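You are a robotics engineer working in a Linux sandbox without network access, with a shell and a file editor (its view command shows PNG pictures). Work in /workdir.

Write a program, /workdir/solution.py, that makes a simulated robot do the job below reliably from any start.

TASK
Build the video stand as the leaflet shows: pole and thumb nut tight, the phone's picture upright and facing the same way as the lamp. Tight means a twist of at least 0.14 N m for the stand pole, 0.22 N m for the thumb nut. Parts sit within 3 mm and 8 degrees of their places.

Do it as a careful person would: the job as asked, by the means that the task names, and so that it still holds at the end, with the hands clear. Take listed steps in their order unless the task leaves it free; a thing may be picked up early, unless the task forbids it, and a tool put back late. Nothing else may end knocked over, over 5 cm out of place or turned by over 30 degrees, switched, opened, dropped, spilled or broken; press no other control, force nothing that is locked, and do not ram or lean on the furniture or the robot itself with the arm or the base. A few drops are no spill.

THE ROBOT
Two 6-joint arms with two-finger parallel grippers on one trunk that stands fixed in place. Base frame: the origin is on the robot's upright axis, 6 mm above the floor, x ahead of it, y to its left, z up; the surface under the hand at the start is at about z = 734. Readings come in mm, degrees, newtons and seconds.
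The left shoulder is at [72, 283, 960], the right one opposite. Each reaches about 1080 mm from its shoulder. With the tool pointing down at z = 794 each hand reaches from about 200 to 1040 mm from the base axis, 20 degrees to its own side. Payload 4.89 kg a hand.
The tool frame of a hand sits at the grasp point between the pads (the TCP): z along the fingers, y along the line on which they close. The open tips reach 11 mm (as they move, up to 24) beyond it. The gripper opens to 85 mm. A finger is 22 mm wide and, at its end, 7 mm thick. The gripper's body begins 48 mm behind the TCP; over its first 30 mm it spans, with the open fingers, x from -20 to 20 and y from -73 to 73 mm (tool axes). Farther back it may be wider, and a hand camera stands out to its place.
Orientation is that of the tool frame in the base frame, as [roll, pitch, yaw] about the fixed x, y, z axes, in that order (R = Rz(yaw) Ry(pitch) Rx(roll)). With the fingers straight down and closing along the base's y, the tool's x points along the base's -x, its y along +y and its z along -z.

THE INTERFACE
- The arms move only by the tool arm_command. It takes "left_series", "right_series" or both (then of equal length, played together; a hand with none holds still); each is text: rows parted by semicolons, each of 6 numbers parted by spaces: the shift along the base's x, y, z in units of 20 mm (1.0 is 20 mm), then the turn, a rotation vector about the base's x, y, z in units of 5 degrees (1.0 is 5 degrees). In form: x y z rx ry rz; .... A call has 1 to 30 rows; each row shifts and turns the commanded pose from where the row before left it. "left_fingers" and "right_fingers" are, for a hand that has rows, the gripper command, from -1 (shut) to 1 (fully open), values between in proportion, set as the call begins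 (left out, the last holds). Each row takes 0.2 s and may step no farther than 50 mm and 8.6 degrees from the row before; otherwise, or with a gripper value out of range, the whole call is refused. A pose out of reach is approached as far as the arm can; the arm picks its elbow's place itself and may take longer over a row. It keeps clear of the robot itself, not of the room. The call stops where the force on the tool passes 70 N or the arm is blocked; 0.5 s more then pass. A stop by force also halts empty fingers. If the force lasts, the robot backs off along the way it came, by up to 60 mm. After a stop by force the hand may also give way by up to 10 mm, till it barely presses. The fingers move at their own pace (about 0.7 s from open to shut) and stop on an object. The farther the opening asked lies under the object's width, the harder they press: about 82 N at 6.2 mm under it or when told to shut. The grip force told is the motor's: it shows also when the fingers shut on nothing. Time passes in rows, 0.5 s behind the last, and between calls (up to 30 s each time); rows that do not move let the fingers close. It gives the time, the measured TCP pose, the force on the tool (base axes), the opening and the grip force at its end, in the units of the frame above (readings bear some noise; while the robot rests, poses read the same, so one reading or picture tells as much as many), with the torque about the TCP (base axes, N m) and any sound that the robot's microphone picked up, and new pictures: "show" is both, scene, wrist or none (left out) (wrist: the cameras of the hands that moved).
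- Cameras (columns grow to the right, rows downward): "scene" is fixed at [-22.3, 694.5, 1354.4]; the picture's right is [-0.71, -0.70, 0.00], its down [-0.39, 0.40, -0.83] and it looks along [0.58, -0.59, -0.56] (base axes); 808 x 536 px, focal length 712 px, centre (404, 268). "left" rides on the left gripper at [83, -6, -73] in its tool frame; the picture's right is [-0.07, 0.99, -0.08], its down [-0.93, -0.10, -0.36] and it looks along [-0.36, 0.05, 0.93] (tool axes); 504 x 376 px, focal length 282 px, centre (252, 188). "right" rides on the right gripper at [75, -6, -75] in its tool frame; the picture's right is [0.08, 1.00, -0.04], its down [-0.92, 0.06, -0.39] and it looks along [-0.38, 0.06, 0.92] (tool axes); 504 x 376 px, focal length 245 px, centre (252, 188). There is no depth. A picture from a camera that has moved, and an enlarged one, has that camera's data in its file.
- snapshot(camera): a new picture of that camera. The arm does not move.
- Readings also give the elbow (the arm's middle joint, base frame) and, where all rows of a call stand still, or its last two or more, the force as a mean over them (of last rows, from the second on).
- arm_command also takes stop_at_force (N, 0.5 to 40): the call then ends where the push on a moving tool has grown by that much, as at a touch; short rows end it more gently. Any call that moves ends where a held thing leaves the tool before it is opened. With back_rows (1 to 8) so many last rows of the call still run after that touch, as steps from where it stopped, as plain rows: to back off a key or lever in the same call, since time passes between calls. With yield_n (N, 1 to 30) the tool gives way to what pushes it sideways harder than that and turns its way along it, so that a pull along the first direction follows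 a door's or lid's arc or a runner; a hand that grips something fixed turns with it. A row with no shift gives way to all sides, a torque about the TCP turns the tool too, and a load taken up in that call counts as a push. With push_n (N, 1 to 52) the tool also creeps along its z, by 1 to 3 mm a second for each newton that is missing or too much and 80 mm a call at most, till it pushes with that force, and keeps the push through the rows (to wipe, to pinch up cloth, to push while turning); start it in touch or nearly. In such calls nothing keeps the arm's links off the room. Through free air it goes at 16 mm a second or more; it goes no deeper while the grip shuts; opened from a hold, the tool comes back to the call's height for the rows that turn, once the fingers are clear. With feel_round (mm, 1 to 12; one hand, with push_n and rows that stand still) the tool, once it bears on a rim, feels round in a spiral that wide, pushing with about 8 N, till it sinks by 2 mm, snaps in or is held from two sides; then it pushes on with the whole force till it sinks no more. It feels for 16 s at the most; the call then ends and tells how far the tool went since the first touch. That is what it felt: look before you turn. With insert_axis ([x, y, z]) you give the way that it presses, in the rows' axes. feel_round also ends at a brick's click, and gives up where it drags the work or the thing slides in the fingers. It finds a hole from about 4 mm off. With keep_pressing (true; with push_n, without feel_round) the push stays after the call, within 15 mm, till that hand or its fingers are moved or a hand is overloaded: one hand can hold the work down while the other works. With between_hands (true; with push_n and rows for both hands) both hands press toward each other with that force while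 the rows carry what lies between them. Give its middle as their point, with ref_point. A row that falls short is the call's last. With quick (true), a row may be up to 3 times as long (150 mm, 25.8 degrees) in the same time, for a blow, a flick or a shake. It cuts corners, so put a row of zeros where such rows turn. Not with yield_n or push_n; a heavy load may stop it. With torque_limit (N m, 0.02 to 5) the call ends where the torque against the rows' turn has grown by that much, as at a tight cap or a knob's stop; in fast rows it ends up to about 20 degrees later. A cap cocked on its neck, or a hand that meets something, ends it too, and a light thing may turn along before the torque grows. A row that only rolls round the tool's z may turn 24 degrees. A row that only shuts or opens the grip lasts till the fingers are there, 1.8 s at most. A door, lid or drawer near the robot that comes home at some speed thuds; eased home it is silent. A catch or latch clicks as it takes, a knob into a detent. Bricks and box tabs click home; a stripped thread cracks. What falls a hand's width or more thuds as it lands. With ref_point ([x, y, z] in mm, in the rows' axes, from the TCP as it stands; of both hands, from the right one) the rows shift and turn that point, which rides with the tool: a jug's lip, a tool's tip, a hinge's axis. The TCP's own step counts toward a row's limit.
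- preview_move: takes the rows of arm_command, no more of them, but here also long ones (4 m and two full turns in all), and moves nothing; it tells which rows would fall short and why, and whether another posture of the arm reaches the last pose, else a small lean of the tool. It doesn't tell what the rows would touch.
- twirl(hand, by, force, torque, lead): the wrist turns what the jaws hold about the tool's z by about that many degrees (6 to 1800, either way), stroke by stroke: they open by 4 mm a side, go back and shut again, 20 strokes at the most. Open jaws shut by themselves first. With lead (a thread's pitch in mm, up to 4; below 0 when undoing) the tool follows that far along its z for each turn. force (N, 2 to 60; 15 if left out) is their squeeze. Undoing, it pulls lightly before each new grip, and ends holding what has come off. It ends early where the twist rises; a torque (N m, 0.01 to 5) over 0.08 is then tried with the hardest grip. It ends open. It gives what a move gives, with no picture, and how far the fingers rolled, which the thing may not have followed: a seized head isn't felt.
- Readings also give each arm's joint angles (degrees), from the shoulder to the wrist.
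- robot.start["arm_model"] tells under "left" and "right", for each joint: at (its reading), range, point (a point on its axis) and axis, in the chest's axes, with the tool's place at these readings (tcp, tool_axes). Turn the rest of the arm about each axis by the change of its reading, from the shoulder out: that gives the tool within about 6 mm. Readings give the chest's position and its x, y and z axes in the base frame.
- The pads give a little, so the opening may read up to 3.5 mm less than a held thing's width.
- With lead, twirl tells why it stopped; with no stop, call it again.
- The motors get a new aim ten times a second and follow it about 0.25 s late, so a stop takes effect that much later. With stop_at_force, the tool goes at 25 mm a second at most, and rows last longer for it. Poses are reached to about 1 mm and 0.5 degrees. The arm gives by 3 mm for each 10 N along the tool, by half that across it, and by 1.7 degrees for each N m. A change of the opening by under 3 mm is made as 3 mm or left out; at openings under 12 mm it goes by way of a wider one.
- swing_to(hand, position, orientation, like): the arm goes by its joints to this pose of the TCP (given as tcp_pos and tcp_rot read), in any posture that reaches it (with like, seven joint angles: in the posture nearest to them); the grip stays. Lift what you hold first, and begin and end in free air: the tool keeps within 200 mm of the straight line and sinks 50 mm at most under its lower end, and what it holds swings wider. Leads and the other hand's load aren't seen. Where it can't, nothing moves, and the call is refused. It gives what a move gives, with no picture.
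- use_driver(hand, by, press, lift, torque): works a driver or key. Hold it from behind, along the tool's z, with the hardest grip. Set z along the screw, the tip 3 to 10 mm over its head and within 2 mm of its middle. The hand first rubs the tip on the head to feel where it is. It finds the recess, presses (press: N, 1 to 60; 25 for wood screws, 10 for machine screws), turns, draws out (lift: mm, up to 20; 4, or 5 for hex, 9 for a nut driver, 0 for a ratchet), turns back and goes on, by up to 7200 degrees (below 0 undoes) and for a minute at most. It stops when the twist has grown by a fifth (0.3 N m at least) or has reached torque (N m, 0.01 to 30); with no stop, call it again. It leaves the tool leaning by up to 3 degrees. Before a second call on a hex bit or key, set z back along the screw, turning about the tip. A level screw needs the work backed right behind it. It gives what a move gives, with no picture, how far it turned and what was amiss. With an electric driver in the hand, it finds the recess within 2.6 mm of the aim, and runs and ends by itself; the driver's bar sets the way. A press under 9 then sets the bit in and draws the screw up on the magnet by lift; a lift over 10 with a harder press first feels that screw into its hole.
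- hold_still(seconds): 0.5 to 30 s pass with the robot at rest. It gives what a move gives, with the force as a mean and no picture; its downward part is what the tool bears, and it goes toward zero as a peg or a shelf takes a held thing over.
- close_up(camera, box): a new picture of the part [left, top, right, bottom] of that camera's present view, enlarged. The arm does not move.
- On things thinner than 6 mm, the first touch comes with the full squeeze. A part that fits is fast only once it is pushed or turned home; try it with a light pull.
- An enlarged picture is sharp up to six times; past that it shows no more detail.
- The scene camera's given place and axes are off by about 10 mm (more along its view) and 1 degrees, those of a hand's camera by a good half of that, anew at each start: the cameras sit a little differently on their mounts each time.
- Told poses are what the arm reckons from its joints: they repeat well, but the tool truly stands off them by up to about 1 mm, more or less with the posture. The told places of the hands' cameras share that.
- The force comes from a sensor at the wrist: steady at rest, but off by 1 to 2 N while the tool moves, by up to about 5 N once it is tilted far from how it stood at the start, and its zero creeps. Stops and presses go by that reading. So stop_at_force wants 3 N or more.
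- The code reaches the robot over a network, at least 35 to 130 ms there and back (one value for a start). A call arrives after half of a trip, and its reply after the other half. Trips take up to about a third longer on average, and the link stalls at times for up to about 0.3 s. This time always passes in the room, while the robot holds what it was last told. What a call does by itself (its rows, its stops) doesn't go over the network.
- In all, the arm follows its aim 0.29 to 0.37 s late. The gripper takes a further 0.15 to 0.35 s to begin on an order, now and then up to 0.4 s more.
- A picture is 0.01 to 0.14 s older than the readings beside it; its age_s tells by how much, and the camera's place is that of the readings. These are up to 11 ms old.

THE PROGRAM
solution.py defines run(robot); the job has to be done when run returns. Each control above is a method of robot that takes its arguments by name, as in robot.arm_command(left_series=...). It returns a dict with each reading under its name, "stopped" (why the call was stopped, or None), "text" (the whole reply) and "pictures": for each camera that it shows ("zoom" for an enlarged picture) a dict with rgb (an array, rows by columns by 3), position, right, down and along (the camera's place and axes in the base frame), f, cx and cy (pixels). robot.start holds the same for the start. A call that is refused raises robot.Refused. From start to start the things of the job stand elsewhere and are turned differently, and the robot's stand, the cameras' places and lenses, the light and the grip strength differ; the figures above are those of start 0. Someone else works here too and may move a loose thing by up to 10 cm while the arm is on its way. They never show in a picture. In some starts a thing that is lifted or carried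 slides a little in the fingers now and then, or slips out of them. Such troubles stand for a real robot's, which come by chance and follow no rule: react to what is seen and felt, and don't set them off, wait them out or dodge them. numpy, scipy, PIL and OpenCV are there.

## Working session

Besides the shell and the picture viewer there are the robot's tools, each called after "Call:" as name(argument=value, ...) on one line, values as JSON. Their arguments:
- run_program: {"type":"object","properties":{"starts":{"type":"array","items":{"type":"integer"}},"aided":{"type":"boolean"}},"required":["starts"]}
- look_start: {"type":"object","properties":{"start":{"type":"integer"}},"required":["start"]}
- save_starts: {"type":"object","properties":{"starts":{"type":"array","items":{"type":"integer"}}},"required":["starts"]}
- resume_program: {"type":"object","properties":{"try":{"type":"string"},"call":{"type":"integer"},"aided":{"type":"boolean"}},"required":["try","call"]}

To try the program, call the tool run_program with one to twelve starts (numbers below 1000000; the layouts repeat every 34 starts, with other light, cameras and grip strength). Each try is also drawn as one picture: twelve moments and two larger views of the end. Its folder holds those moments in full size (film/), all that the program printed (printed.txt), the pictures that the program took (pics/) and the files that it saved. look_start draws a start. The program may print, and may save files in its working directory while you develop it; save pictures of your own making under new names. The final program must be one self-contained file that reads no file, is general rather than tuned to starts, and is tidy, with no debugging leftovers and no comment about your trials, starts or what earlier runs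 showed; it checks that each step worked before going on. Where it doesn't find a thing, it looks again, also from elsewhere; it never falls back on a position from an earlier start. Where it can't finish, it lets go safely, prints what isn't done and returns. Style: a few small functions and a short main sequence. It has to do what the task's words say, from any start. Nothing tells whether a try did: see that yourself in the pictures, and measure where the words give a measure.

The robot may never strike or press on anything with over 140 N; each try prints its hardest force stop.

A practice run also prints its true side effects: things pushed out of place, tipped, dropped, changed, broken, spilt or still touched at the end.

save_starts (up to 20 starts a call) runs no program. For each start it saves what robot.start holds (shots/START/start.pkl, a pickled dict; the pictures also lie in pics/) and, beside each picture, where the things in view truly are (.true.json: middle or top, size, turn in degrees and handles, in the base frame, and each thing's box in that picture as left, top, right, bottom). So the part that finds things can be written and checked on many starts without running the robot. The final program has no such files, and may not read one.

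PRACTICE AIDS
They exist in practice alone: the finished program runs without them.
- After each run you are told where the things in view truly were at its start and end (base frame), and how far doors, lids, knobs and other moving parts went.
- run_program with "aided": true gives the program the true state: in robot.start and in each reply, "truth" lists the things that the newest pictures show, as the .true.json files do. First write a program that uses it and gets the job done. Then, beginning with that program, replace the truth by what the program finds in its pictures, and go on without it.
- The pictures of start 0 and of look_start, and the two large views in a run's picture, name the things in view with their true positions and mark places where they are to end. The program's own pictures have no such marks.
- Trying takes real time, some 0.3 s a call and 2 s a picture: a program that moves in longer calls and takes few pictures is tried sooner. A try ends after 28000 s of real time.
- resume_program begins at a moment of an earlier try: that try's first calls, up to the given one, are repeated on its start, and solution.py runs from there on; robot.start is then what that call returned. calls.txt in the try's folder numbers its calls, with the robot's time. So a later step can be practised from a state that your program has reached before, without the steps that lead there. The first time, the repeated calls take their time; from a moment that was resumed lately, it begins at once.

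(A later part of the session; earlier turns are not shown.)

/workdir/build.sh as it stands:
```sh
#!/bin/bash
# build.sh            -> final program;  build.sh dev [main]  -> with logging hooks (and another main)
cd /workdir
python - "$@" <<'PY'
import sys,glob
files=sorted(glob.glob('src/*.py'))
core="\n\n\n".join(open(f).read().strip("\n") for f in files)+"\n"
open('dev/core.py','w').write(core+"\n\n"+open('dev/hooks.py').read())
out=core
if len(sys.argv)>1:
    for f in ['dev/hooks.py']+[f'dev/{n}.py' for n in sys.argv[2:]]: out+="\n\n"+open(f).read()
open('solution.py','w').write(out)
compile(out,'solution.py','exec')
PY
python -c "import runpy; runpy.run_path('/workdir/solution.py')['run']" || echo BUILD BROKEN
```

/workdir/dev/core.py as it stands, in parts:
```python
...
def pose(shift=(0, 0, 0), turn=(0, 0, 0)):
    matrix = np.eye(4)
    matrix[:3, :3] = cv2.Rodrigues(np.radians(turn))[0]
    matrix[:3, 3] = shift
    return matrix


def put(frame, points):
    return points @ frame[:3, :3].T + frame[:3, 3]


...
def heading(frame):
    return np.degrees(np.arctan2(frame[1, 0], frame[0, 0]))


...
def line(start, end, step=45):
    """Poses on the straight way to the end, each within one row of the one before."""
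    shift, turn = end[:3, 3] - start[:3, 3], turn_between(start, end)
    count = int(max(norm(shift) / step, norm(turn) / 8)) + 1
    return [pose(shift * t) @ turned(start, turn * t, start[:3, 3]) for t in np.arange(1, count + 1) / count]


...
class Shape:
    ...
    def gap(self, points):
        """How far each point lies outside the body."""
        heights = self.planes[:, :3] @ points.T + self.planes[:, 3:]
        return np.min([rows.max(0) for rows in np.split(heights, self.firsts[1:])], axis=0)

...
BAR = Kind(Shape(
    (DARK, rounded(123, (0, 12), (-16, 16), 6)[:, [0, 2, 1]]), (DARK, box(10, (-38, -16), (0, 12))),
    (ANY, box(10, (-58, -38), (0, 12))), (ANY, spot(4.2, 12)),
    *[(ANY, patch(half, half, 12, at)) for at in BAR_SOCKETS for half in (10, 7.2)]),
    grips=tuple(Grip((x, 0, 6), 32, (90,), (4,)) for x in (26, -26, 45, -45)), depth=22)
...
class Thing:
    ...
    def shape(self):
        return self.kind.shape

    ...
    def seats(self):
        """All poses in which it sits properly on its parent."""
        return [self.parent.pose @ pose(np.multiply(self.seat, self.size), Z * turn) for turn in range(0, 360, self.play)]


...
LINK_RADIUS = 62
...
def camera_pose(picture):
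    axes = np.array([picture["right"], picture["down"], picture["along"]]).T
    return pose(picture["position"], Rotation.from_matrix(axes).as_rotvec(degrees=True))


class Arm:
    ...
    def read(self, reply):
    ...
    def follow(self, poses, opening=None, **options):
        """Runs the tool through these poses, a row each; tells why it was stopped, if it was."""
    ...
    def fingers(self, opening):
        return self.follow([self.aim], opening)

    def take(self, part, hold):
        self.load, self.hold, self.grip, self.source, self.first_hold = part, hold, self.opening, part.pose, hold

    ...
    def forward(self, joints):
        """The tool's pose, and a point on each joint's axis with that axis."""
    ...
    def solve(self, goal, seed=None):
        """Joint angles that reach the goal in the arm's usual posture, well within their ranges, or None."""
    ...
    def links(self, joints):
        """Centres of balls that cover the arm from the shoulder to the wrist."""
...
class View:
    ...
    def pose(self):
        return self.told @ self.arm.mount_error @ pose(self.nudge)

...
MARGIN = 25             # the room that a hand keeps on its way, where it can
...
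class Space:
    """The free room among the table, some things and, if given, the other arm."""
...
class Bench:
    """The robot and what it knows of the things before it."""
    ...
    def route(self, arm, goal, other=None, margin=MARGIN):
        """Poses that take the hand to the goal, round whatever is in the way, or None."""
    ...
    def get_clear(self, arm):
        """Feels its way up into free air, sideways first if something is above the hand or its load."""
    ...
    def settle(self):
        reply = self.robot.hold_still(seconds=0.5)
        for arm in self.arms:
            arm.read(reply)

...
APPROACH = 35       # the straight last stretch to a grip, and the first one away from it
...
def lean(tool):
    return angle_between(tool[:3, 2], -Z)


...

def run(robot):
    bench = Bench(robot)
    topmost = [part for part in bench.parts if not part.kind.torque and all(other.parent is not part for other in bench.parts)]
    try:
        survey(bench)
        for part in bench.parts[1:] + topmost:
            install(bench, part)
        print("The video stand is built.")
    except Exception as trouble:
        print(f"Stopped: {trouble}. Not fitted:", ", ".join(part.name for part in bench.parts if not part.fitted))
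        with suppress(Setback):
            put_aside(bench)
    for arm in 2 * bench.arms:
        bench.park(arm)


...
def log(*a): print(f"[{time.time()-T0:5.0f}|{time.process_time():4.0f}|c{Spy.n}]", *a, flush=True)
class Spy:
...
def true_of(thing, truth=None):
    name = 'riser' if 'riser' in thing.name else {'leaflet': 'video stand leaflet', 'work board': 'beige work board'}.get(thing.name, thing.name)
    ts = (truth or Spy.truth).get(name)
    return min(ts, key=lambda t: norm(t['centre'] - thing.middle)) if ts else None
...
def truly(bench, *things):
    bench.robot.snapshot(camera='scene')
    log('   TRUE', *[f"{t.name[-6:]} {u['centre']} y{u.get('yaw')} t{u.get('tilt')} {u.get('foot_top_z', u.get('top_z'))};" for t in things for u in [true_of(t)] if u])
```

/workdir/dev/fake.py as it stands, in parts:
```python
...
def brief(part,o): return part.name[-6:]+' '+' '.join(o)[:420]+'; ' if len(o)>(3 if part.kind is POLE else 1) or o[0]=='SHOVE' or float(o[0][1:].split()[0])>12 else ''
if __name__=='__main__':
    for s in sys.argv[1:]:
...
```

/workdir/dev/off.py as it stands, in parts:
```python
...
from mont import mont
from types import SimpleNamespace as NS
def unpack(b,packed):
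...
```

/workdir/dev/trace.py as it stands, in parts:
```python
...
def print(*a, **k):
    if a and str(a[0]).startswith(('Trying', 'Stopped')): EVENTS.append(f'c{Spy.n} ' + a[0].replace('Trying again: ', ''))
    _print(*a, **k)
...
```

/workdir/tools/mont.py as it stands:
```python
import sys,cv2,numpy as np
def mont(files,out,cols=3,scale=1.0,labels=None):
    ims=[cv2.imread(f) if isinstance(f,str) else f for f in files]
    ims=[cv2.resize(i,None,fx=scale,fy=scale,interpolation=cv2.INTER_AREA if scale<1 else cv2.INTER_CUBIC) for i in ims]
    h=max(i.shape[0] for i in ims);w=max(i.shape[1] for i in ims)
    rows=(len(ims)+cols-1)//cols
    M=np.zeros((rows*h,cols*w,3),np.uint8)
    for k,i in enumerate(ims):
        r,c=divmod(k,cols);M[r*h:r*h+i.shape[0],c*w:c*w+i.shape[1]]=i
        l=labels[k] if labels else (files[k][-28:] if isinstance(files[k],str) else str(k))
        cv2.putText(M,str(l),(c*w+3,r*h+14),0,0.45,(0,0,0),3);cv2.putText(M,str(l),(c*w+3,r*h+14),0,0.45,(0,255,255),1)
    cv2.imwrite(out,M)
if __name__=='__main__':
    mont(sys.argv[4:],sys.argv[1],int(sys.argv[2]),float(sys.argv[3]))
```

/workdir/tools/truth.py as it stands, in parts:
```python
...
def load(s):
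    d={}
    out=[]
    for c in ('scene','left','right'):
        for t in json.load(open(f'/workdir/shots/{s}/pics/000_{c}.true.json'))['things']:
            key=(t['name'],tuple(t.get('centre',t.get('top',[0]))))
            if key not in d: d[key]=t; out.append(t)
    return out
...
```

```bash
cd /workdir && cat > dev/r115.py <<'E'
from off import *
st=pickle.load(open('/workdir/shots/115290/start.pkl','rb'))
b=Bench(NS(start=st,Refused=KeyboardInterrupt))
T={t['name']:t for c in ('scene','left','right') for t in (lambda j: j if isinstance(j,list) else j['things'])(json.load(open(f'/workdir/shots/115290/pics/000_{c}.true.json')))}
print(T['beige work board'],T['video stand leaflet'])
k=max(T['beige work board']['size'])/660
b.board.size=k; b.board.pose=pose(T['beige work board']['centre'],Z*-99)@pose(-b.board.shape.middle*k)
b.leaflet.pose=pose(T['video stand leaflet']['centre'],Z*-93)@pose(turn=X*60)@pose(-b.leaflet.shape.middle)
for p in b.parts: p.size=k
P=b.parts
P[0].pose=pose((511,-172,756))@pose(-P[0].shape.middle*k)
for p in P[1:11]:
    p.pose=p.seats()[0]; p.fitted=True
    if p.kind is BAR: p.pose=p.pose@pose(turn=Z*-121)
P[12].pose=pose((343,-452,749))@pose(-P[12].shape.middle*k); P[13].pose=pose((525,-342,773),Z*80)@pose(-P[13].shape.middle*k)
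print([(p.name,p.middle) for p in P[:11]])
arm=b.arms[1]; L=b.arms[0]
def at(a,tool,seed=None): a.tool=a.aim=tool; a.joints=a.solve(tool,seed)
at(L,L.parks[0])
def tool_of(n): return camera_pose(json.load(open(f'/workdir/runs/041_start115290/pics/{n}_zoom.json')))@inv(arm.mount)
tower=Space(b,[P[5],P[7],P[9]])
def walk(route,tag):
    j=arm.joints; out=[]
    for t in route:
        j2=arm.solve(t,j); j=j if j2 is None else j2
        balls=arm.links(j); d=tower.tree.query(balls)[0]
        out.append((min(s.gap(put(inv(t@f),tower.points)).min() for s,f in arm.bodies), d.min()-LINK_RADIUS, d.argmin()-len(d)))
    out=np.array(out); print(tag,len(route),'hand',out[:,0].min().round(),out[:,0].argmin(),'links',out[:,1].min().round(),out[:,1].argmin(),out[out[:,1].argmin(),2], 'joints',j)
    return out
if __name__=='__main__':
  for a,z in pairwise((786,789,792,797)):
    at(arm,tool_of(a)); g=tool_of(z); arm.opening=45 if z==797 else 85
    print(z,g[:3,3],'lean',lean(g)); r=b.route(arm,g,L) or print('narrow') or b.route(arm,g,L,MARGIN/3); o=walk(r,f'{a}->{z}'); print(o[:,0].round(),o[:,1].round())
  for a,z in ((820,824),):
    at(arm,tool_of(a)); g=tool_of(z); arm.opening=85
    r=b.route(arm,g,L); walk(r,f'{a}->{z}')
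E
cd dev && python r115.py
```

```text
{'name': 'beige work board', 'centre': [497.0, -97.0, 744.0], 'size': [628.0, 285.0, 25.0], 'yaw': -99.0, 'tilt': 0, 'foot_top_z': [731.0, 756.0], 'box': [210, 0, 504, 225]} {'name': 'video stand leaflet', 'centre': [860.0, -98.0, 864.0], 'size': [420.0, 193.0, 265.0], 'yaw': -93.0, 'tilt': 0, 'foot_top_z': [731.0, 997.0], 'box': [256, 233, 504, 376]}
[('stand foot', array([ 511., -172.,  756.])), ('stand pole', array([ 511. , -172. ,  797.6])), ('cross bar', array([ 493.9, -161.7,  820.9])), ('thumb nut', array([ 511. , -172. ,  834.2])), ("lamp's riser", array([562.5, -86.4, 834.9])), ("microphone's riser", array([ 459.5, -257.6,  834.9])), ('phone cradle', array([ 471.9, -148.5,  831.2])), ('microphone holder', array([ 459.5, -257.6,  859.9])), ('video lamp', array([566.8, -89. , 871.8])), ('microphone', array([ 459.5, -257.6,  890.8])), ('amber diffuser', array([555.7, -82.3, 885.6]))]
789 [ 579.1 -137.2  843.4] lean 24.846141045822918
786->789 19 hand 25.0 14 links 63.0 18 -5.0 joints [  5.8  22.7   0.  118.6 151.   67.  -67.2]
[70. 95. 88. 76. 67. 58. 47. 36. 30. 44. 51. 63. 55. 40. 25. 31. 46. 46. 46.] [263. 287. 278. 269. 260. 251. 242. 232. 221. 210. 198. 186. 173. 159. 145. 131. 119.  91.  63.]
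792 [531.8 -27.8 843.5] lean 24.98798398206176
789->792 24 hand 46.0 0 links 104.0 0 -5.0 joints [ 36.6  30.3   0.  103.3 137.4 114.7  80.6]
[ 46.  49.  68.  66.  66.  65.  66.  68.  70.  73.  77.  84.  86.  87.  95. 110. 121. 130. 134. 139. 144. 132. 129. 131.] [104. 145. 187. 186. 187. 187. 187. 187. 188. 187. 188. 187. 187. 187. 189. 191. 196. 200. 207. 211. 217. 185. 156. 128.]
797 [ 633.8 -103.3  791.8] lean 44.73895903115726
792->797 40 hand 120.0 28 links 157.0 0 -9.0 joints [   6.5   49.2    0.    74.    87.3   61.4 -147. ]
[152. 156. 160. 161. 167. 166. 163. 160. 156. 150. 141. 132. 120. 129. 142. 149. 155. 162. 164. 166. 168. 167. 165. 161. 157. 148. 145. 126. 120. 128. 139. 152. 164. 172. 174. 170. 170. 164. 155. 149.] [157. 188. 221. 255. 289. 288. 287. 286. 286. 285. 285. 285. 285. 284. 284. 284. 284. 284. 284. 284. 284. 284. 284. 284. 284. 284. 284. 285. 284. 285. 279. 273. 265. 261. 256. 256. 246. 222. 197. 172.]
820->824 17 hand 50.0 15 links 241.0 15 -1.0 joints [-13.8 -26.2   0.  142.8 130.1  69.  -56.2]
```

```bash
cd /workdir && python - <<'E'
src=open('dev/r115.py').read().split("if __name__")[0].replace('from off import *','from types import SimpleNamespace as NS')
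src+='''
def run(robot):
    robot=Spy(robot); b.robot=robot
    for a in b.arms: a.robot=robot; a.aim=None
    b.settle(); log(arm.joints, arm.tool[:3,3], tool_of(786)[:3,3], L.tool[:3,3])
    truly(b,P[5],P[7],P[9])
    for n in 789,792,797:
        if n==797: arm.fingers(44)
        r=b.route(arm,tool_of(n),L); walk(r,str(n)); arm.follow(r); b.settle(); log(n,arm.joints, arm.tool[:3,3]); truly(b,P[5],P[7],P[9])
'''
open('dev/main_y.py','w').write(src)
E
./build.sh dev main_y
```

```text
{'name': 'beige work board', 'centre': [497.0, -97.0, 744.0], 'size': [628.0, 285.0, 25.0], 'yaw': -99.0, 'tilt': 0, 'foot_top_z': [731.0, 756.0], 'box': [210, 0, 504, 225]} {'name': 'video stand leaflet', 'centre': [860.0, -98.0, 864.0], 'size': [420.0, 193.0, 265.0], 'yaw': -93.0, 'tilt': 0, 'foot_top_z': [731.0, 997.0], 'box': [256, 233, 504, 376]}
[('stand foot', array([ 511., -172.,  756.])), ('stand pole', array([ 511. , -172. ,  797.6])), ('cross bar', array([ 493.9, -161.7,  820.9])), ('thumb nut', array([ 511. , -172. ,  834.2])), ("lamp's riser", array([562.5, -86.4, 834.9])), ("microphone's riser", array([ 459.5, -257.6,  834.9])), ('phone cradle', array([ 471.9, -148.5,  831.2])), ('microphone holder', array([ 459.5, -257.6,  859.9])), ('video lamp', array([566.8, -89. , 871.8])), ('microphone', array([ 459.5, -257.6,  890.8])), ('amber diffuser', array([555.7, -82.3, 885.6]))]
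```

Call:
resume_program(try="041_start115290", call=736, aided=true)

```text
start 115290: the program ran to its end; ended at 1476 s after 13 calls; force stops 0; side effects: none; picture: runs/043_start115290/film.png
truly, at the start (base frame, mm): stand foot middle [510.0, -173.0, 756.0], turned -19.0 degrees; cross bar middle [433.0, -63.0, 749.0], turned 69.0 degrees; riser middle [453.0, 269.0, 751.0], turned -15.0 degrees; riser middle [488.0, -368.0, 762.0], turned -87.0 degrees; phone cradle middle [537.0, 116.0, 758.0], turned 81.0 degrees; demo phone middle [525.0, -342.0, 773.0], turned 80.0 degrees; video lamp middle [711.0, 1.0, 760.0], turned 17.0 degrees; amber diffuser middle [376.0, -242.0, 770.0], turned -102.0 degrees; lamp battery middle [346.0, 1.0, 759.0], turned -167.0 degrees; microphone holder middle [313.0, -350.0, 760.0], turned -73.0 degrees; microphone middle [560.0, 30.0, 774.0], turned 80.0 degrees; windscreen middle [343.0, -452.0, 749.0]; stand pole middle [364.0, 176.0, 745.0], turned -100.0 degrees; thumb nut middle [492.0, 146.0, 751.0], turned -34.0 degrees; beige work board middle [497.0, -97.0, 744.0], turned -99.0 degrees; video stand leaflet middle [860.0, -98.0, 864.0], turned -93.0 degrees
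truly, at the end (base frame, mm): stand foot middle [511.0, -172.0, 756.0], turned -22.0 degrees; cross bar middle [494.0, -162.0, 822.0], turned -121.0 degrees; riser middle [563.0, -87.0, 836.0], turned -31.0 degrees; riser middle [461.0, -258.0, 836.0], turned -122.0 degrees; phone cradle middle [472.0, -149.0, 832.0], turned 59.0 degrees; demo phone middle [525.0, -342.0, 773.0], turned 80.0 degrees; video lamp middle [567.0, -89.0, 872.0], turned -121.0 degrees; amber diffuser middle [557.0, -82.0, 886.0], turned 59.0 degrees; lamp battery middle [587.0, -69.0, 749.0], turned 54.0 degrees; microphone holder middle [461.0, -258.0, 860.0], turned -29.0 degrees; microphone middle [461.0, -258.0, 891.0], turned 72.0 degrees; windscreen middle [343.0, -452.0, 749.0]; stand pole middle [511.0, -172.0, 799.0], turned 74.0 degrees; thumb nut middle [511.0, -172.0, 835.0], turned 114.0 degrees; beige work board middle [497.0, -97.0, 744.0], turned -99.0 degrees; video stand leaflet middle [860.0, -98.0, 864.0], turned -93.0 degrees
{'name': 'beige work board', 'centre': [497.0, -97.0, 744.0], 'size': [628.0, 285.0, 25.0], 'yaw': -99.0, 'tilt': 0, 'foot_top_z': [731.0, 756.0], 'box': [210, 0, 504, 225]} {'name': 'video stand leaflet', 'centre': [860.0, -98.0, 864.0], 'size': [420.0, 193.0, 265.0], 'yaw': -93.0, 'tilt': 0, 'foot_top_z': [731.0, 997.0], 'box': [256, 233, 504, 376]}
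[('stand foot', array([ 511., -172.,  756.])), ('stand pole', array([ 511. , -172. ,  797.6])), ('cross bar', array([ 493.9, -161.7,  820.9])), ('thumb nut', array([ 511. , -172. ,  834.2])), ("lamp's riser", array([562.5, -86.4, 834.9])), ("microphone's riser", array([ 459.5, -257.6,  834.9])), ('phone cradle', array([ 471.9, -148.5,  831.2])), ('microphone holder', array([ 459.5, -257.6,  859.9])), ('video lamp', array([566.8, -89. , 871.8])), ('microphone', array([ 459.5, -257.6,  890.8])), ('amber diffuser', array([555.7, -82.3, 885.6]))]
[ 1518|   1|c1] [  6.5 -16.8   0.  130.4 115.1  91.5  40.5] [ 385.7 -254.   970.6] [ 385.4 -253.8  970.6] [ 329.5  339.6 1179.1]
[ 1519|   1|c2]    TRUE  riser [461.0, -258.0, 836.0] y-122.0 t0 [817.0, 855.0]; holder [461.0, -258.0, 860.0] y-29.0 t0 [844.0, 877.0]; ophone [461.0, -258.0, 891.0] y72.0 t0 [860.0, 922.0];
789 19 hand 25.0 14 links 63.0 18 -5.0 joints [  5.8  22.7   0.  118.6 151.   67.  -67.2]
[ 1523|   2|c4] 789 [  6.   22.6   0.  118.7 151.2  67.3 -66.7] [ 578.8 -136.9  843.8]
[ 1524|   2|c5]    TRUE  riser [461.0, -258.0, 836.0] y-122.0 t0 [817.0, 855.0]; holder [461.0, -258.0, 860.0] y-29.0 t0 [844.0, 877.0]; ophone [461.0, -258.0, 891.0] y72.0 t0 [860.0, 922.0];
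792 24 hand 46.0 0 links 104.0 0 -5.0 joints [ 36.6  30.3   0.  103.3 137.4 114.7  80.6]
[ 1529|   2|c7] 792 [ 36.6  30.3   0.  103.3 137.5 114.6  80.6] [531.9 -27.2 843.4]
[ 1530|   2|c8]    TRUE  riser [461.0, -258.0, 836.0] y-122.0 t0 [817.0, 855.0]; holder [461.0, -258.0, 860.0] y-29.0 t0 [844.0, 877.0]; ophone [461.0, -258.0, 891.0] y72.0 t0 [860.0, 922.0];
797 40 hand 121.0 28 links 157.0 0 -9.0 joints [   6.5   49.2    0.    74.    87.3   61.4 -147. ]
[ 1540|   4|c12] 797 [   6.6   49.3    0.    73.7   87.2   61.5 -146.6] [ 635.  -102.7  792. ]
[ 1541|   4|c13]    TRUE  riser [461.0, -258.0, 836.0] y-122.0 t0 [817.0, 855.0]; holder [461.0, -258.0, 860.0] y-29.0 t0 [844.0, 877.0]; ophone [461.0, -258.0, 891.0] y72.0 t0 [860.0, 922.0];
```

```bash
cd /workdir && cat > dev/r115b.py <<'E'
from r115 import *
bat=P[11]; 
cands=[pose((587,-69,749),Z*y)@pose(turn=X*90)@pose(-bat.shape.middle*k) for y in (54,234)]
bat.pose=max(cands,key=lambda p:p[0,2]); 
grip=tool_of(797)@pose(Z*APPROACH); hold=inv(grip)@bat.pose
at(arm,pose(Z*32)@grip); arm.opening=32; arm.take(bat,hold); bat.pose=arm.tool@hold
g=tool_of(811); print(g[:3,3],lean(g),arm.solve(g),arm.joints)
for m in MARGIN,MARGIN/3:
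    r=b.route(arm,g,L,m); print(m, r and len(r))
    if r: walk(r,'direct')
def mv(tool,**k):
    print('move',(tool-arm.aim)[:3,3]); walk(line(arm.aim,tool,10),'clear'); at(arm,tool,arm.joints); bat.pose=arm.tool@hold
arm.move=mv; b.get_clear(arm)
r=b.route(arm,g,L,MARGIN/3); o=walk(r,'after'); print(o[:,0].round(),o[:,1].round())
at(arm,g); bat.pose=arm.tool@hold
gl=camera_pose(json.load(open(f'/workdir/runs/041_start115290/pics/810_zoom.json')))@inv(L.mount)
import r115; r115.arm=L
o=walk(b.route(L,gl,arm),'left'); at(L,gl); r115.arm=arm
arm.load=None; bat.pose=bat.seats()[0]; at(arm,tool_of(820)); arm.opening=85; print(arm.joints)
r=b.route(arm,tool_of(824),L); o=walk(r,'824'); print(o[:,0].round(),o[:,1].round())
for t in r: print(t[:3,3],round(lean(t)),round(heading(t)))
E
cd dev && python r115b.py | tail -n +3
```

```text
[ 589.9 -103.9  972.1] 45.100804642252385 [ 7.8 35.1  0.  70.1 67.2 63.8 29.4] [   7.8   47.     0.    77.4   89.    60.6 -145.7]
25 None
8.333333333333334 None
move [43.3 25.   0. ]
clear 5 hand 160.0 0 links 168.0 0 -12.0 joints [   9.2   53.     0.    65.7   84.    59.8 -144.4]
move [  0.   0. 100.]
clear 11 hand 198.0 0 links 175.0 0 -13.0 joints [   9.2   47.     0.    61.1   73.4   59.8 -144.4]
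after 27 hand 115.0 8 links 227.0 0 -13.0 joints [ 7.8 35.1  0.  70.2 67.2 63.7 29.3]
[214. 210. 196. 176. 151. 140. 136. 123. 115. 119. 125. 127. 129. 133. 136. 139. 134. 120. 130. 144. 152. 156. 154. 151. 145. 145. 142.] [227. 230. 234. 238. 241. 245. 248. 252. 255. 259. 263. 266. 270. 274. 277. 281. 284. 288. 292. 294. 296. 298. 300. 302. 303. 294. 277.]
left 13 hand 161.0 11 links 392.0 11 -1.0 joints [ 29.5   6.1   0.  124.5 172.   79.7 -11.8]
[ 6.6 38.7  0.  68.  68.1 64.5 28.2]
824 17 hand 50.0 15 links 241.0 15 -1.0 joints [-13.8 -26.2   0.  142.8 130.1  69.  -56.2]
[122. 115.  97.  77.  60.  58.  59.  58.  59.  58.  59.  53.  53.  51.  50.  50.  50.] [265. 272. 269. 266. 263. 260. 258. 255. 253. 250. 249. 246. 245. 242. 242. 241. 241.]
[ 612.  -116.6  946.1] 45 149
[ 604.9 -132.4  957.3] 42 158
[ 597.7 -148.3  968.4] 39 165
[ 587.4 -163.1  976.8] 36 171
[ 577.2 -177.9  985.2] 34 176
[ 564.3 -191.3  990.7] 31 -180
[ 551.4 -204.7  996.1] 29 -176
[ 536.6 -216.4  998.4] 27 -172
[ 521.8 -228.2 1000.7] 25 -168
[ 505.8 -238.1  999.7] 23 -164
[ 489.8 -248.1  998.7] 23 -160
[ 473.3 -256.2  994.3] 22 -155
[ 456.8 -264.3  990. ] 22 -150
[ 440.5 -270.8  982.4] 23 -144
[ 424.2 -277.2  974.8] 24 -138
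[ 416.3 -279.9  970. ] 25 -135
[ 416.3 -279.9  970. ] 25 -135
```

```bash
cd /workdir && cat > solution.py <<'E'
def run(robot):
    s = robot.start
    print({k: s[k] for k in s if 'joint' in k or 'tcp' in k}); print(s['text'][:600])
    for c in 'scene', 'right':
        print([(t['name'], t['centre'], t.get('tilt')) for t in robot.snapshot(camera=c)['truth'] if 'micro' in t['name']])
E
```

```text
(no output)
```

Call:
resume_program(try="041_start115290", call=741, aided=true)

```text
start 115290: the program ran to its end; ended at 1464 s after 2 calls; force stops 0; side effects: the hand isn't clear of vr cradle; picture: runs/044_start115290/film.png
truly, at the start (base frame, mm): stand foot middle [510.0, -173.0, 756.0], turned -19.0 degrees; cross bar middle [433.0, -63.0, 749.0], turned 69.0 degrees; riser middle [453.0, 269.0, 751.0], turned -15.0 degrees; riser middle [488.0, -368.0, 762.0], turned -87.0 degrees; phone cradle middle [537.0, 116.0, 758.0], turned 81.0 degrees; demo phone middle [525.0, -342.0, 773.0], turned 80.0 degrees; video lamp middle [711.0, 1.0, 760.0], turned 17.0 degrees; amber diffuser middle [376.0, -242.0, 770.0], turned -102.0 degrees; lamp battery middle [346.0, 1.0, 759.0], turned -167.0 degrees; microphone holder middle [313.0, -350.0, 760.0], turned -73.0 degrees; microphone middle [560.0, 30.0, 774.0], turned 80.0 degrees; windscreen middle [343.0, -452.0, 749.0]; stand pole middle [364.0, 176.0, 745.0], turned -100.0 degrees; thumb nut middle [492.0, 146.0, 751.0], turned -34.0 degrees; beige work board middle [497.0, -97.0, 744.0], turned -99.0 degrees; video stand leaflet middle [860.0, -98.0, 864.0], turned -93.0 degrees
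truly, at the end (base frame, mm): stand foot middle [511.0, -172.0, 756.0], turned -22.0 degrees; cross bar middle [494.0, -162.0, 822.0], turned -121.0 degrees; riser middle [563.0, -87.0, 836.0], turned -31.0 degrees; riser middle [462.0, -255.0, 840.0], turned -121.0 degrees; phone cradle middle [473.0, -149.0, 832.0], turned 59.0 degrees; demo phone middle [525.0, -342.0, 773.0], turned 80.0 degrees; video lamp middle [567.0, -89.0, 872.0], turned -121.0 degrees; amber diffuser middle [556.0, -83.0, 886.0], turned 59.0 degrees; lamp battery middle [587.0, -69.0, 749.0], turned 54.0 degrees; windscreen middle [343.0, -452.0, 749.0]; stand pole middle [511.0, -172.0, 799.0], turned 74.0 degrees; thumb nut middle [511.0, -172.0, 835.0], turned 115.0 degrees; beige work board middle [497.0, -97.0, 744.0], turned -99.0 degrees; video stand leaflet middle [860.0, -98.0, 864.0], turned -93.0 degrees
{'left_tcp_pos': [329.8, 339.4, 1179.0], 'left_tcp_rot': [180.0, -0.4, 179.9], 'left_joint angles': [-11.8, -32.6, 0.0, 107.3, 74.3, 90.1, -11.9], 'right_tcp_pos': [531.9, -28.0, 843.4], 'right_tcp_rot': [-179.8, 25.1, 135.3], 'right_joint angles': [36.7, 30.4, 0.0, 103.3, 137.4, 114.8, 80.6]}
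t: 1463.4
left_tcp_pos: [329.8, 339.4, 1179.0]
left_tcp_rot: [180.0, -0.4, 179.9]
left_wrist_force: [1.3, 0.0, -0.2]
left_mean force: [0.98, -0.08, -0.16]
left_moment: [-0.01, 0.19, 0.04]
left_opening: 85.2
left_grip_force: 0.1
left_joint angles: [-11.8, -32.6, 0.0, 107.3, 74.3, 90.1, -11.9]
left_elbow: [-162.9, 366.1, 1317.9]
right_tcp_pos: [531.9, -28.0, 843.4]
right_tcp_rot: [-179.8, 25.1, 135.3]
right_wrist_force: [0.6, -2.1, -1.5]
right_mean force: [0.63, -2.1, -1.32]
right_moment: [0.21, -0.05, 0.08]
right_opening: 85.2
right_grip_force: 0.0
right_joint angles: [36.7, 30.4, 0.0, 103.3, 1
[('microphone holder', [466.0, -249.0, 865.0], 19), ('microphone', [472.0, -240.0, 893.0], 22)]
[]
```

```bash
cd /workdir && cat > dev/r115c.py <<'E'
from r115 import *
rng=np.random.default_rng(0); base=[p.pose for p in P]
names='tip outer link tip2 outer2 link2 body rod plug camera bracket'.split()
def detail(r,start,tau):
    # first-order lag in joint space
    J=[arm.solve(start)]
    for t in r: J.append(arm.solve(t,J[-1]))
    J=np.array(J); ts=np.arange(0,len(r)*.2+.5,.02); A=np.array([np.interp(ts,np.arange(len(J))*.2,J[:,i]) for i in range(7)]).T
    q=A[0].copy(); best=(1e9,); bl=(1e9,)
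    for t,a in zip(ts,A):
        q+=(a-q)*(1-np.exp(-.02/tau)); tool=arm.forward(q)[0]; pts=put(inv(tool),tower.points); s=arm.hand
        h=s.planes[:,:3]@pts.T+s.planes[:,3:]; g=np.array([rows.max(0) for rows in np.split(h,s.firsts[1:])]); i,j=np.unravel_index(g.argmin(),g.shape)
        best=min(best,(round(g.min()),round(t,2),names[i],tuple(pts[j].round().astype(int).tolist())))
        bl=min(bl,(round(tower.tree.query(arm.links(q))[0].min()-62),round(t,2)))
    return best,bl
if __name__=='__main__':
 for a,z in pairwise((786,789,792)):
  seen={}
  for trial in range(25):
    d=pose((1.5,-.4,1)+rng.normal(0,1.2,3))
    for p,q in zip(P,base): p.pose=None if q is None else d@q
    at(arm,tool_of(a)); r=b.route(arm,tool_of(z),L)
    key=r and len(r)
    if key not in seen and r:
        seen[key]=r; print(a,z,trial,len(r),[detail(r,tool_of(a),tau) for tau in (.01,.15,.3)])
        print('   ',[(t[:3,3].round().astype(int).tolist(),round(heading(t))) for t in r])
  pickle.dump(seen,open(f'/tmp/routes{z}.pkl','wb'))
E
cd dev && python r115c.py | tail -n +3
```

```text
786 789 0 19 [((27, np.float64(1.34), 'tip2', (19, -63, 38)), (63, np.float64(3.82))), ((27, np.float64(1.48), 'tip2', (19, -63, 38)), (64, np.float64(4.24))), ((27, np.float64(1.64), 'tip2', (19, -64, 38)), (72, np.float64(4.28)))]
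    [([385, -254, 971], 146), ([399, -245, 971], 153), ([413, -237, 971], 161), ([426, -228, 971], 168), ([440, -220, 971], 176), ([454, -212, 970], -177), ([468, -203, 969], -169), ([481, -195, 968], -162), ([495, -187, 967], -155), ([508, -179, 965], -147), ([522, -171, 964], -140), ([535, -163, 962], -132), ([548, -155, 960], -125), ([561, -148, 957], -117), ([574, -140, 954], -108), ([579, -137, 953], -105), ([579, -137, 917], -105), ([579, -137, 880], -105), ([579, -137, 843], -105)]
789 792 0 24 [((46, np.float64(0.0), 'camera', (119, 71, -92)), (63, np.float64(0.0))), ((46, np.float64(0.0), 'camera', (119, 71, -92)), (63, np.float64(0.0))), ((46, np.float64(0.0), 'camera', (119, 71, -92)), (63, np.float64(0.0)))]
    [([574, -155, 883], -105), ([569, -172, 922], -105), ([564, -190, 961], -105), ([563, -182, 957], -113), ([561, -174, 953], -120), ([560, -166, 950], -127), ([558, -158, 947], -134), ([557, -150, 944], -140), ([555, -142, 942], -147), ([554, -133, 941], -154), ([552, -125, 940], -161), ([551, -116, 939], -168), ([549, -107, 939], -174), ([548, -97, 940], 179), ([546, -87, 940], 172), ([544, -77, 942], 166), ([541, -66, 944], 159), ([539, -55, 946], 152), ([536, -44, 949], 145), ([534, -36, 951], 140), ([532, -28, 953], 135), ([532, -28, 917], 135), ([532, -28, 880], 135), ([532, -28, 843], 135)]
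789 792 1 23 [((43, np.float64(0.7), 'camera', (149, 68, -31)), (63, np.float64(0.0))), ((41, np.float64(0.78), 'camera', (147, 66, -36)), (63, np.float64(0.0))), ((39, np.float64(0.9), 'camera', (145, 64, -44)), (63, np.float64(0.0)))]
    [([579, -137, 880], -105), ([579, -137, 917], -105), ([579, -137, 953], -105), ([576, -131, 949], -113), ([573, -125, 945], -120), ([570, -119, 942], -128), ([567, -113, 939], -135), ([564, -107, 937], -142), ([562, -101, 935], -149), ([559, -96, 935], -156), ([556, -90, 934], -163), ([553, -83, 934], -170), ([551, -77, 935], -177), ([548, -70, 936], 176), ([545, -64, 938], 169), ([543, -56, 940], 162), ([540, -49, 943], 155), ([537, -41, 947], 148), ([534, -33, 950], 140), ([532, -28, 953], 135), ([532, -28, 917], 135), ([532, -28, 880], 135), ([532, -28, 843], 135)]
```

```bash
cd /workdir && cp /tmp/routes792.pkl dev/routes792.pkl && python - <<'E'
src=open('dev/r115.py').read().split("if __name__")[0].replace('from off import *','from types import SimpleNamespace as NS').replace("\nprint(","\n(")
src+='''
def run(robot):
    print(robot.start['text'][:1100])
    robot=Spy(robot); b.robot=robot
    for a in b.arms: a.robot=robot; a.aim=None
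    b.settle(); truly(b,P[5],P[7],P[9])
    r=pickle.load(open('/workdir/dev/routes792.pkl','rb'))[23]
    arm.follow(r); b.settle(); truly(b,P[5],P[7],P[9])
'''
open('dev/main_y.py','w').write(src)
E
./build.sh dev main_y
```

```text
(no output)
```

Call:
resume_program(try="041_start115290", call=737, aided=true)

```text
start 115290: the program ran to its end; ended at 1462 s after 5 calls; force stops 0; side effects: the hand isn't clear of vr cradle; picture: runs/045_start115290/film.png
truly, at the start (base frame, mm): stand foot middle [510.0, -173.0, 756.0], turned -19.0 degrees; cross bar middle [433.0, -63.0, 749.0], turned 69.0 degrees; riser middle [453.0, 269.0, 751.0], turned -15.0 degrees; riser middle [488.0, -368.0, 762.0], turned -87.0 degrees; phone cradle middle [537.0, 116.0, 758.0], turned 81.0 degrees; demo phone middle [525.0, -342.0, 773.0], turned 80.0 degrees; video lamp middle [711.0, 1.0, 760.0], turned 17.0 degrees; amber diffuser middle [376.0, -242.0, 770.0], turned -102.0 degrees; lamp battery middle [346.0, 1.0, 759.0], turned -167.0 degrees; microphone holder middle [313.0, -350.0, 760.0], turned -73.0 degrees; microphone middle [560.0, 30.0, 774.0], turned 80.0 degrees; windscreen middle [343.0, -452.0, 749.0]; stand pole middle [364.0, 176.0, 745.0], turned -100.0 degrees; thumb nut middle [492.0, 146.0, 751.0], turned -34.0 degrees; beige work board middle [497.0, -97.0, 744.0], turned -99.0 degrees; video stand leaflet middle [860.0, -98.0, 864.0], turned -93.0 degrees
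truly, at the end (base frame, mm): stand foot middle [511.0, -172.0, 756.0], turned -22.0 degrees; cross bar middle [494.0, -162.0, 822.0], turned -121.0 degrees; riser middle [563.0, -87.0, 836.0], turned -31.0 degrees; riser middle [462.0, -255.0, 840.0], turned -121.0 degrees; phone cradle middle [472.0, -149.0, 832.0], turned 59.0 degrees; demo phone middle [525.0, -342.0, 773.0], turned 80.0 degrees; video lamp middle [567.0, -89.0, 872.0], turned -122.0 degrees; amber diffuser middle [556.0, -83.0, 886.0], turned 59.0 degrees; lamp battery middle [587.0, -69.0, 749.0], turned 54.0 degrees; windscreen middle [343.0, -452.0, 749.0]; stand pole middle [511.0, -172.0, 799.0], turned 74.0 degrees; thumb nut middle [511.0, -172.0, 835.0], turned 115.0 degrees; beige work board middle [497.0, -97.0, 744.0], turned -99.0 degrees; video stand leaflet middle [860.0, -98.0, 864.0], turned -93.0 degrees
t: 1454.6
left_tcp_pos: [329.5, 339.4, 1179.1]
left_tcp_rot: [180.0, -0.3, 179.9]
left_wrist_force: [0.5, 0.4, -0.1]
left_moment: [-0.07, 0.09, 0.04]
left_opening: 85.2
left_grip_force: 0.2
left_joint angles: [-11.8, -32.7, 0.0, 107.3, 74.3, 90.1, -11.9]
left_elbow: [-163.1, 365.8, 1318.1]
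right_tcp_pos: [579.1, -136.8, 843.4]
right_tcp_rot: [-179.8, 24.9, -104.9]
right_wrist_force: [-0.4, 0.4, 2.1]
right_moment: [-0.19, 0.02, 0.04]
right_opening: 85.2
right_grip_force: 0.0
right_joint angles: [5.8, 22.7, 0.0, 118.6, 150.8, 66.8, -67.3]
right_elbow: [222.0, -396.1, 1352.1]
right joints allow a turn about the tool's z of: [240.0, -100.0]
chest position: [-0.1, 0.2, 960.0]
chest axes: [[1.0, 0.0, 0.0], [0.0, 1.0, 0.0], [0.0, 0.0, 1.0]]
[    7|   0|c2]    TRUE  riser [462.0, -255.0, 840.0] y-121.0 t14 [819.0, 861.0]; holder [466.0, -249.0, 865.0] y-31.0 t19 [844.0, 885.0]; ophone [472.0, -240.0, 893.0] y76.0 t22 [860.0, 927.0];
[   14|   1|c5]    TRUE  riser [462.0, -255.0, 840.0] y-121.0 t14 [819.0, 861.0]; holder [466.0, -249.0, 865.0] y-31.0 t19 [845.0, 885.0]; ophone [472.0, -240.0, 893.0] y76.0 t22 [860.0, 927.0];
```

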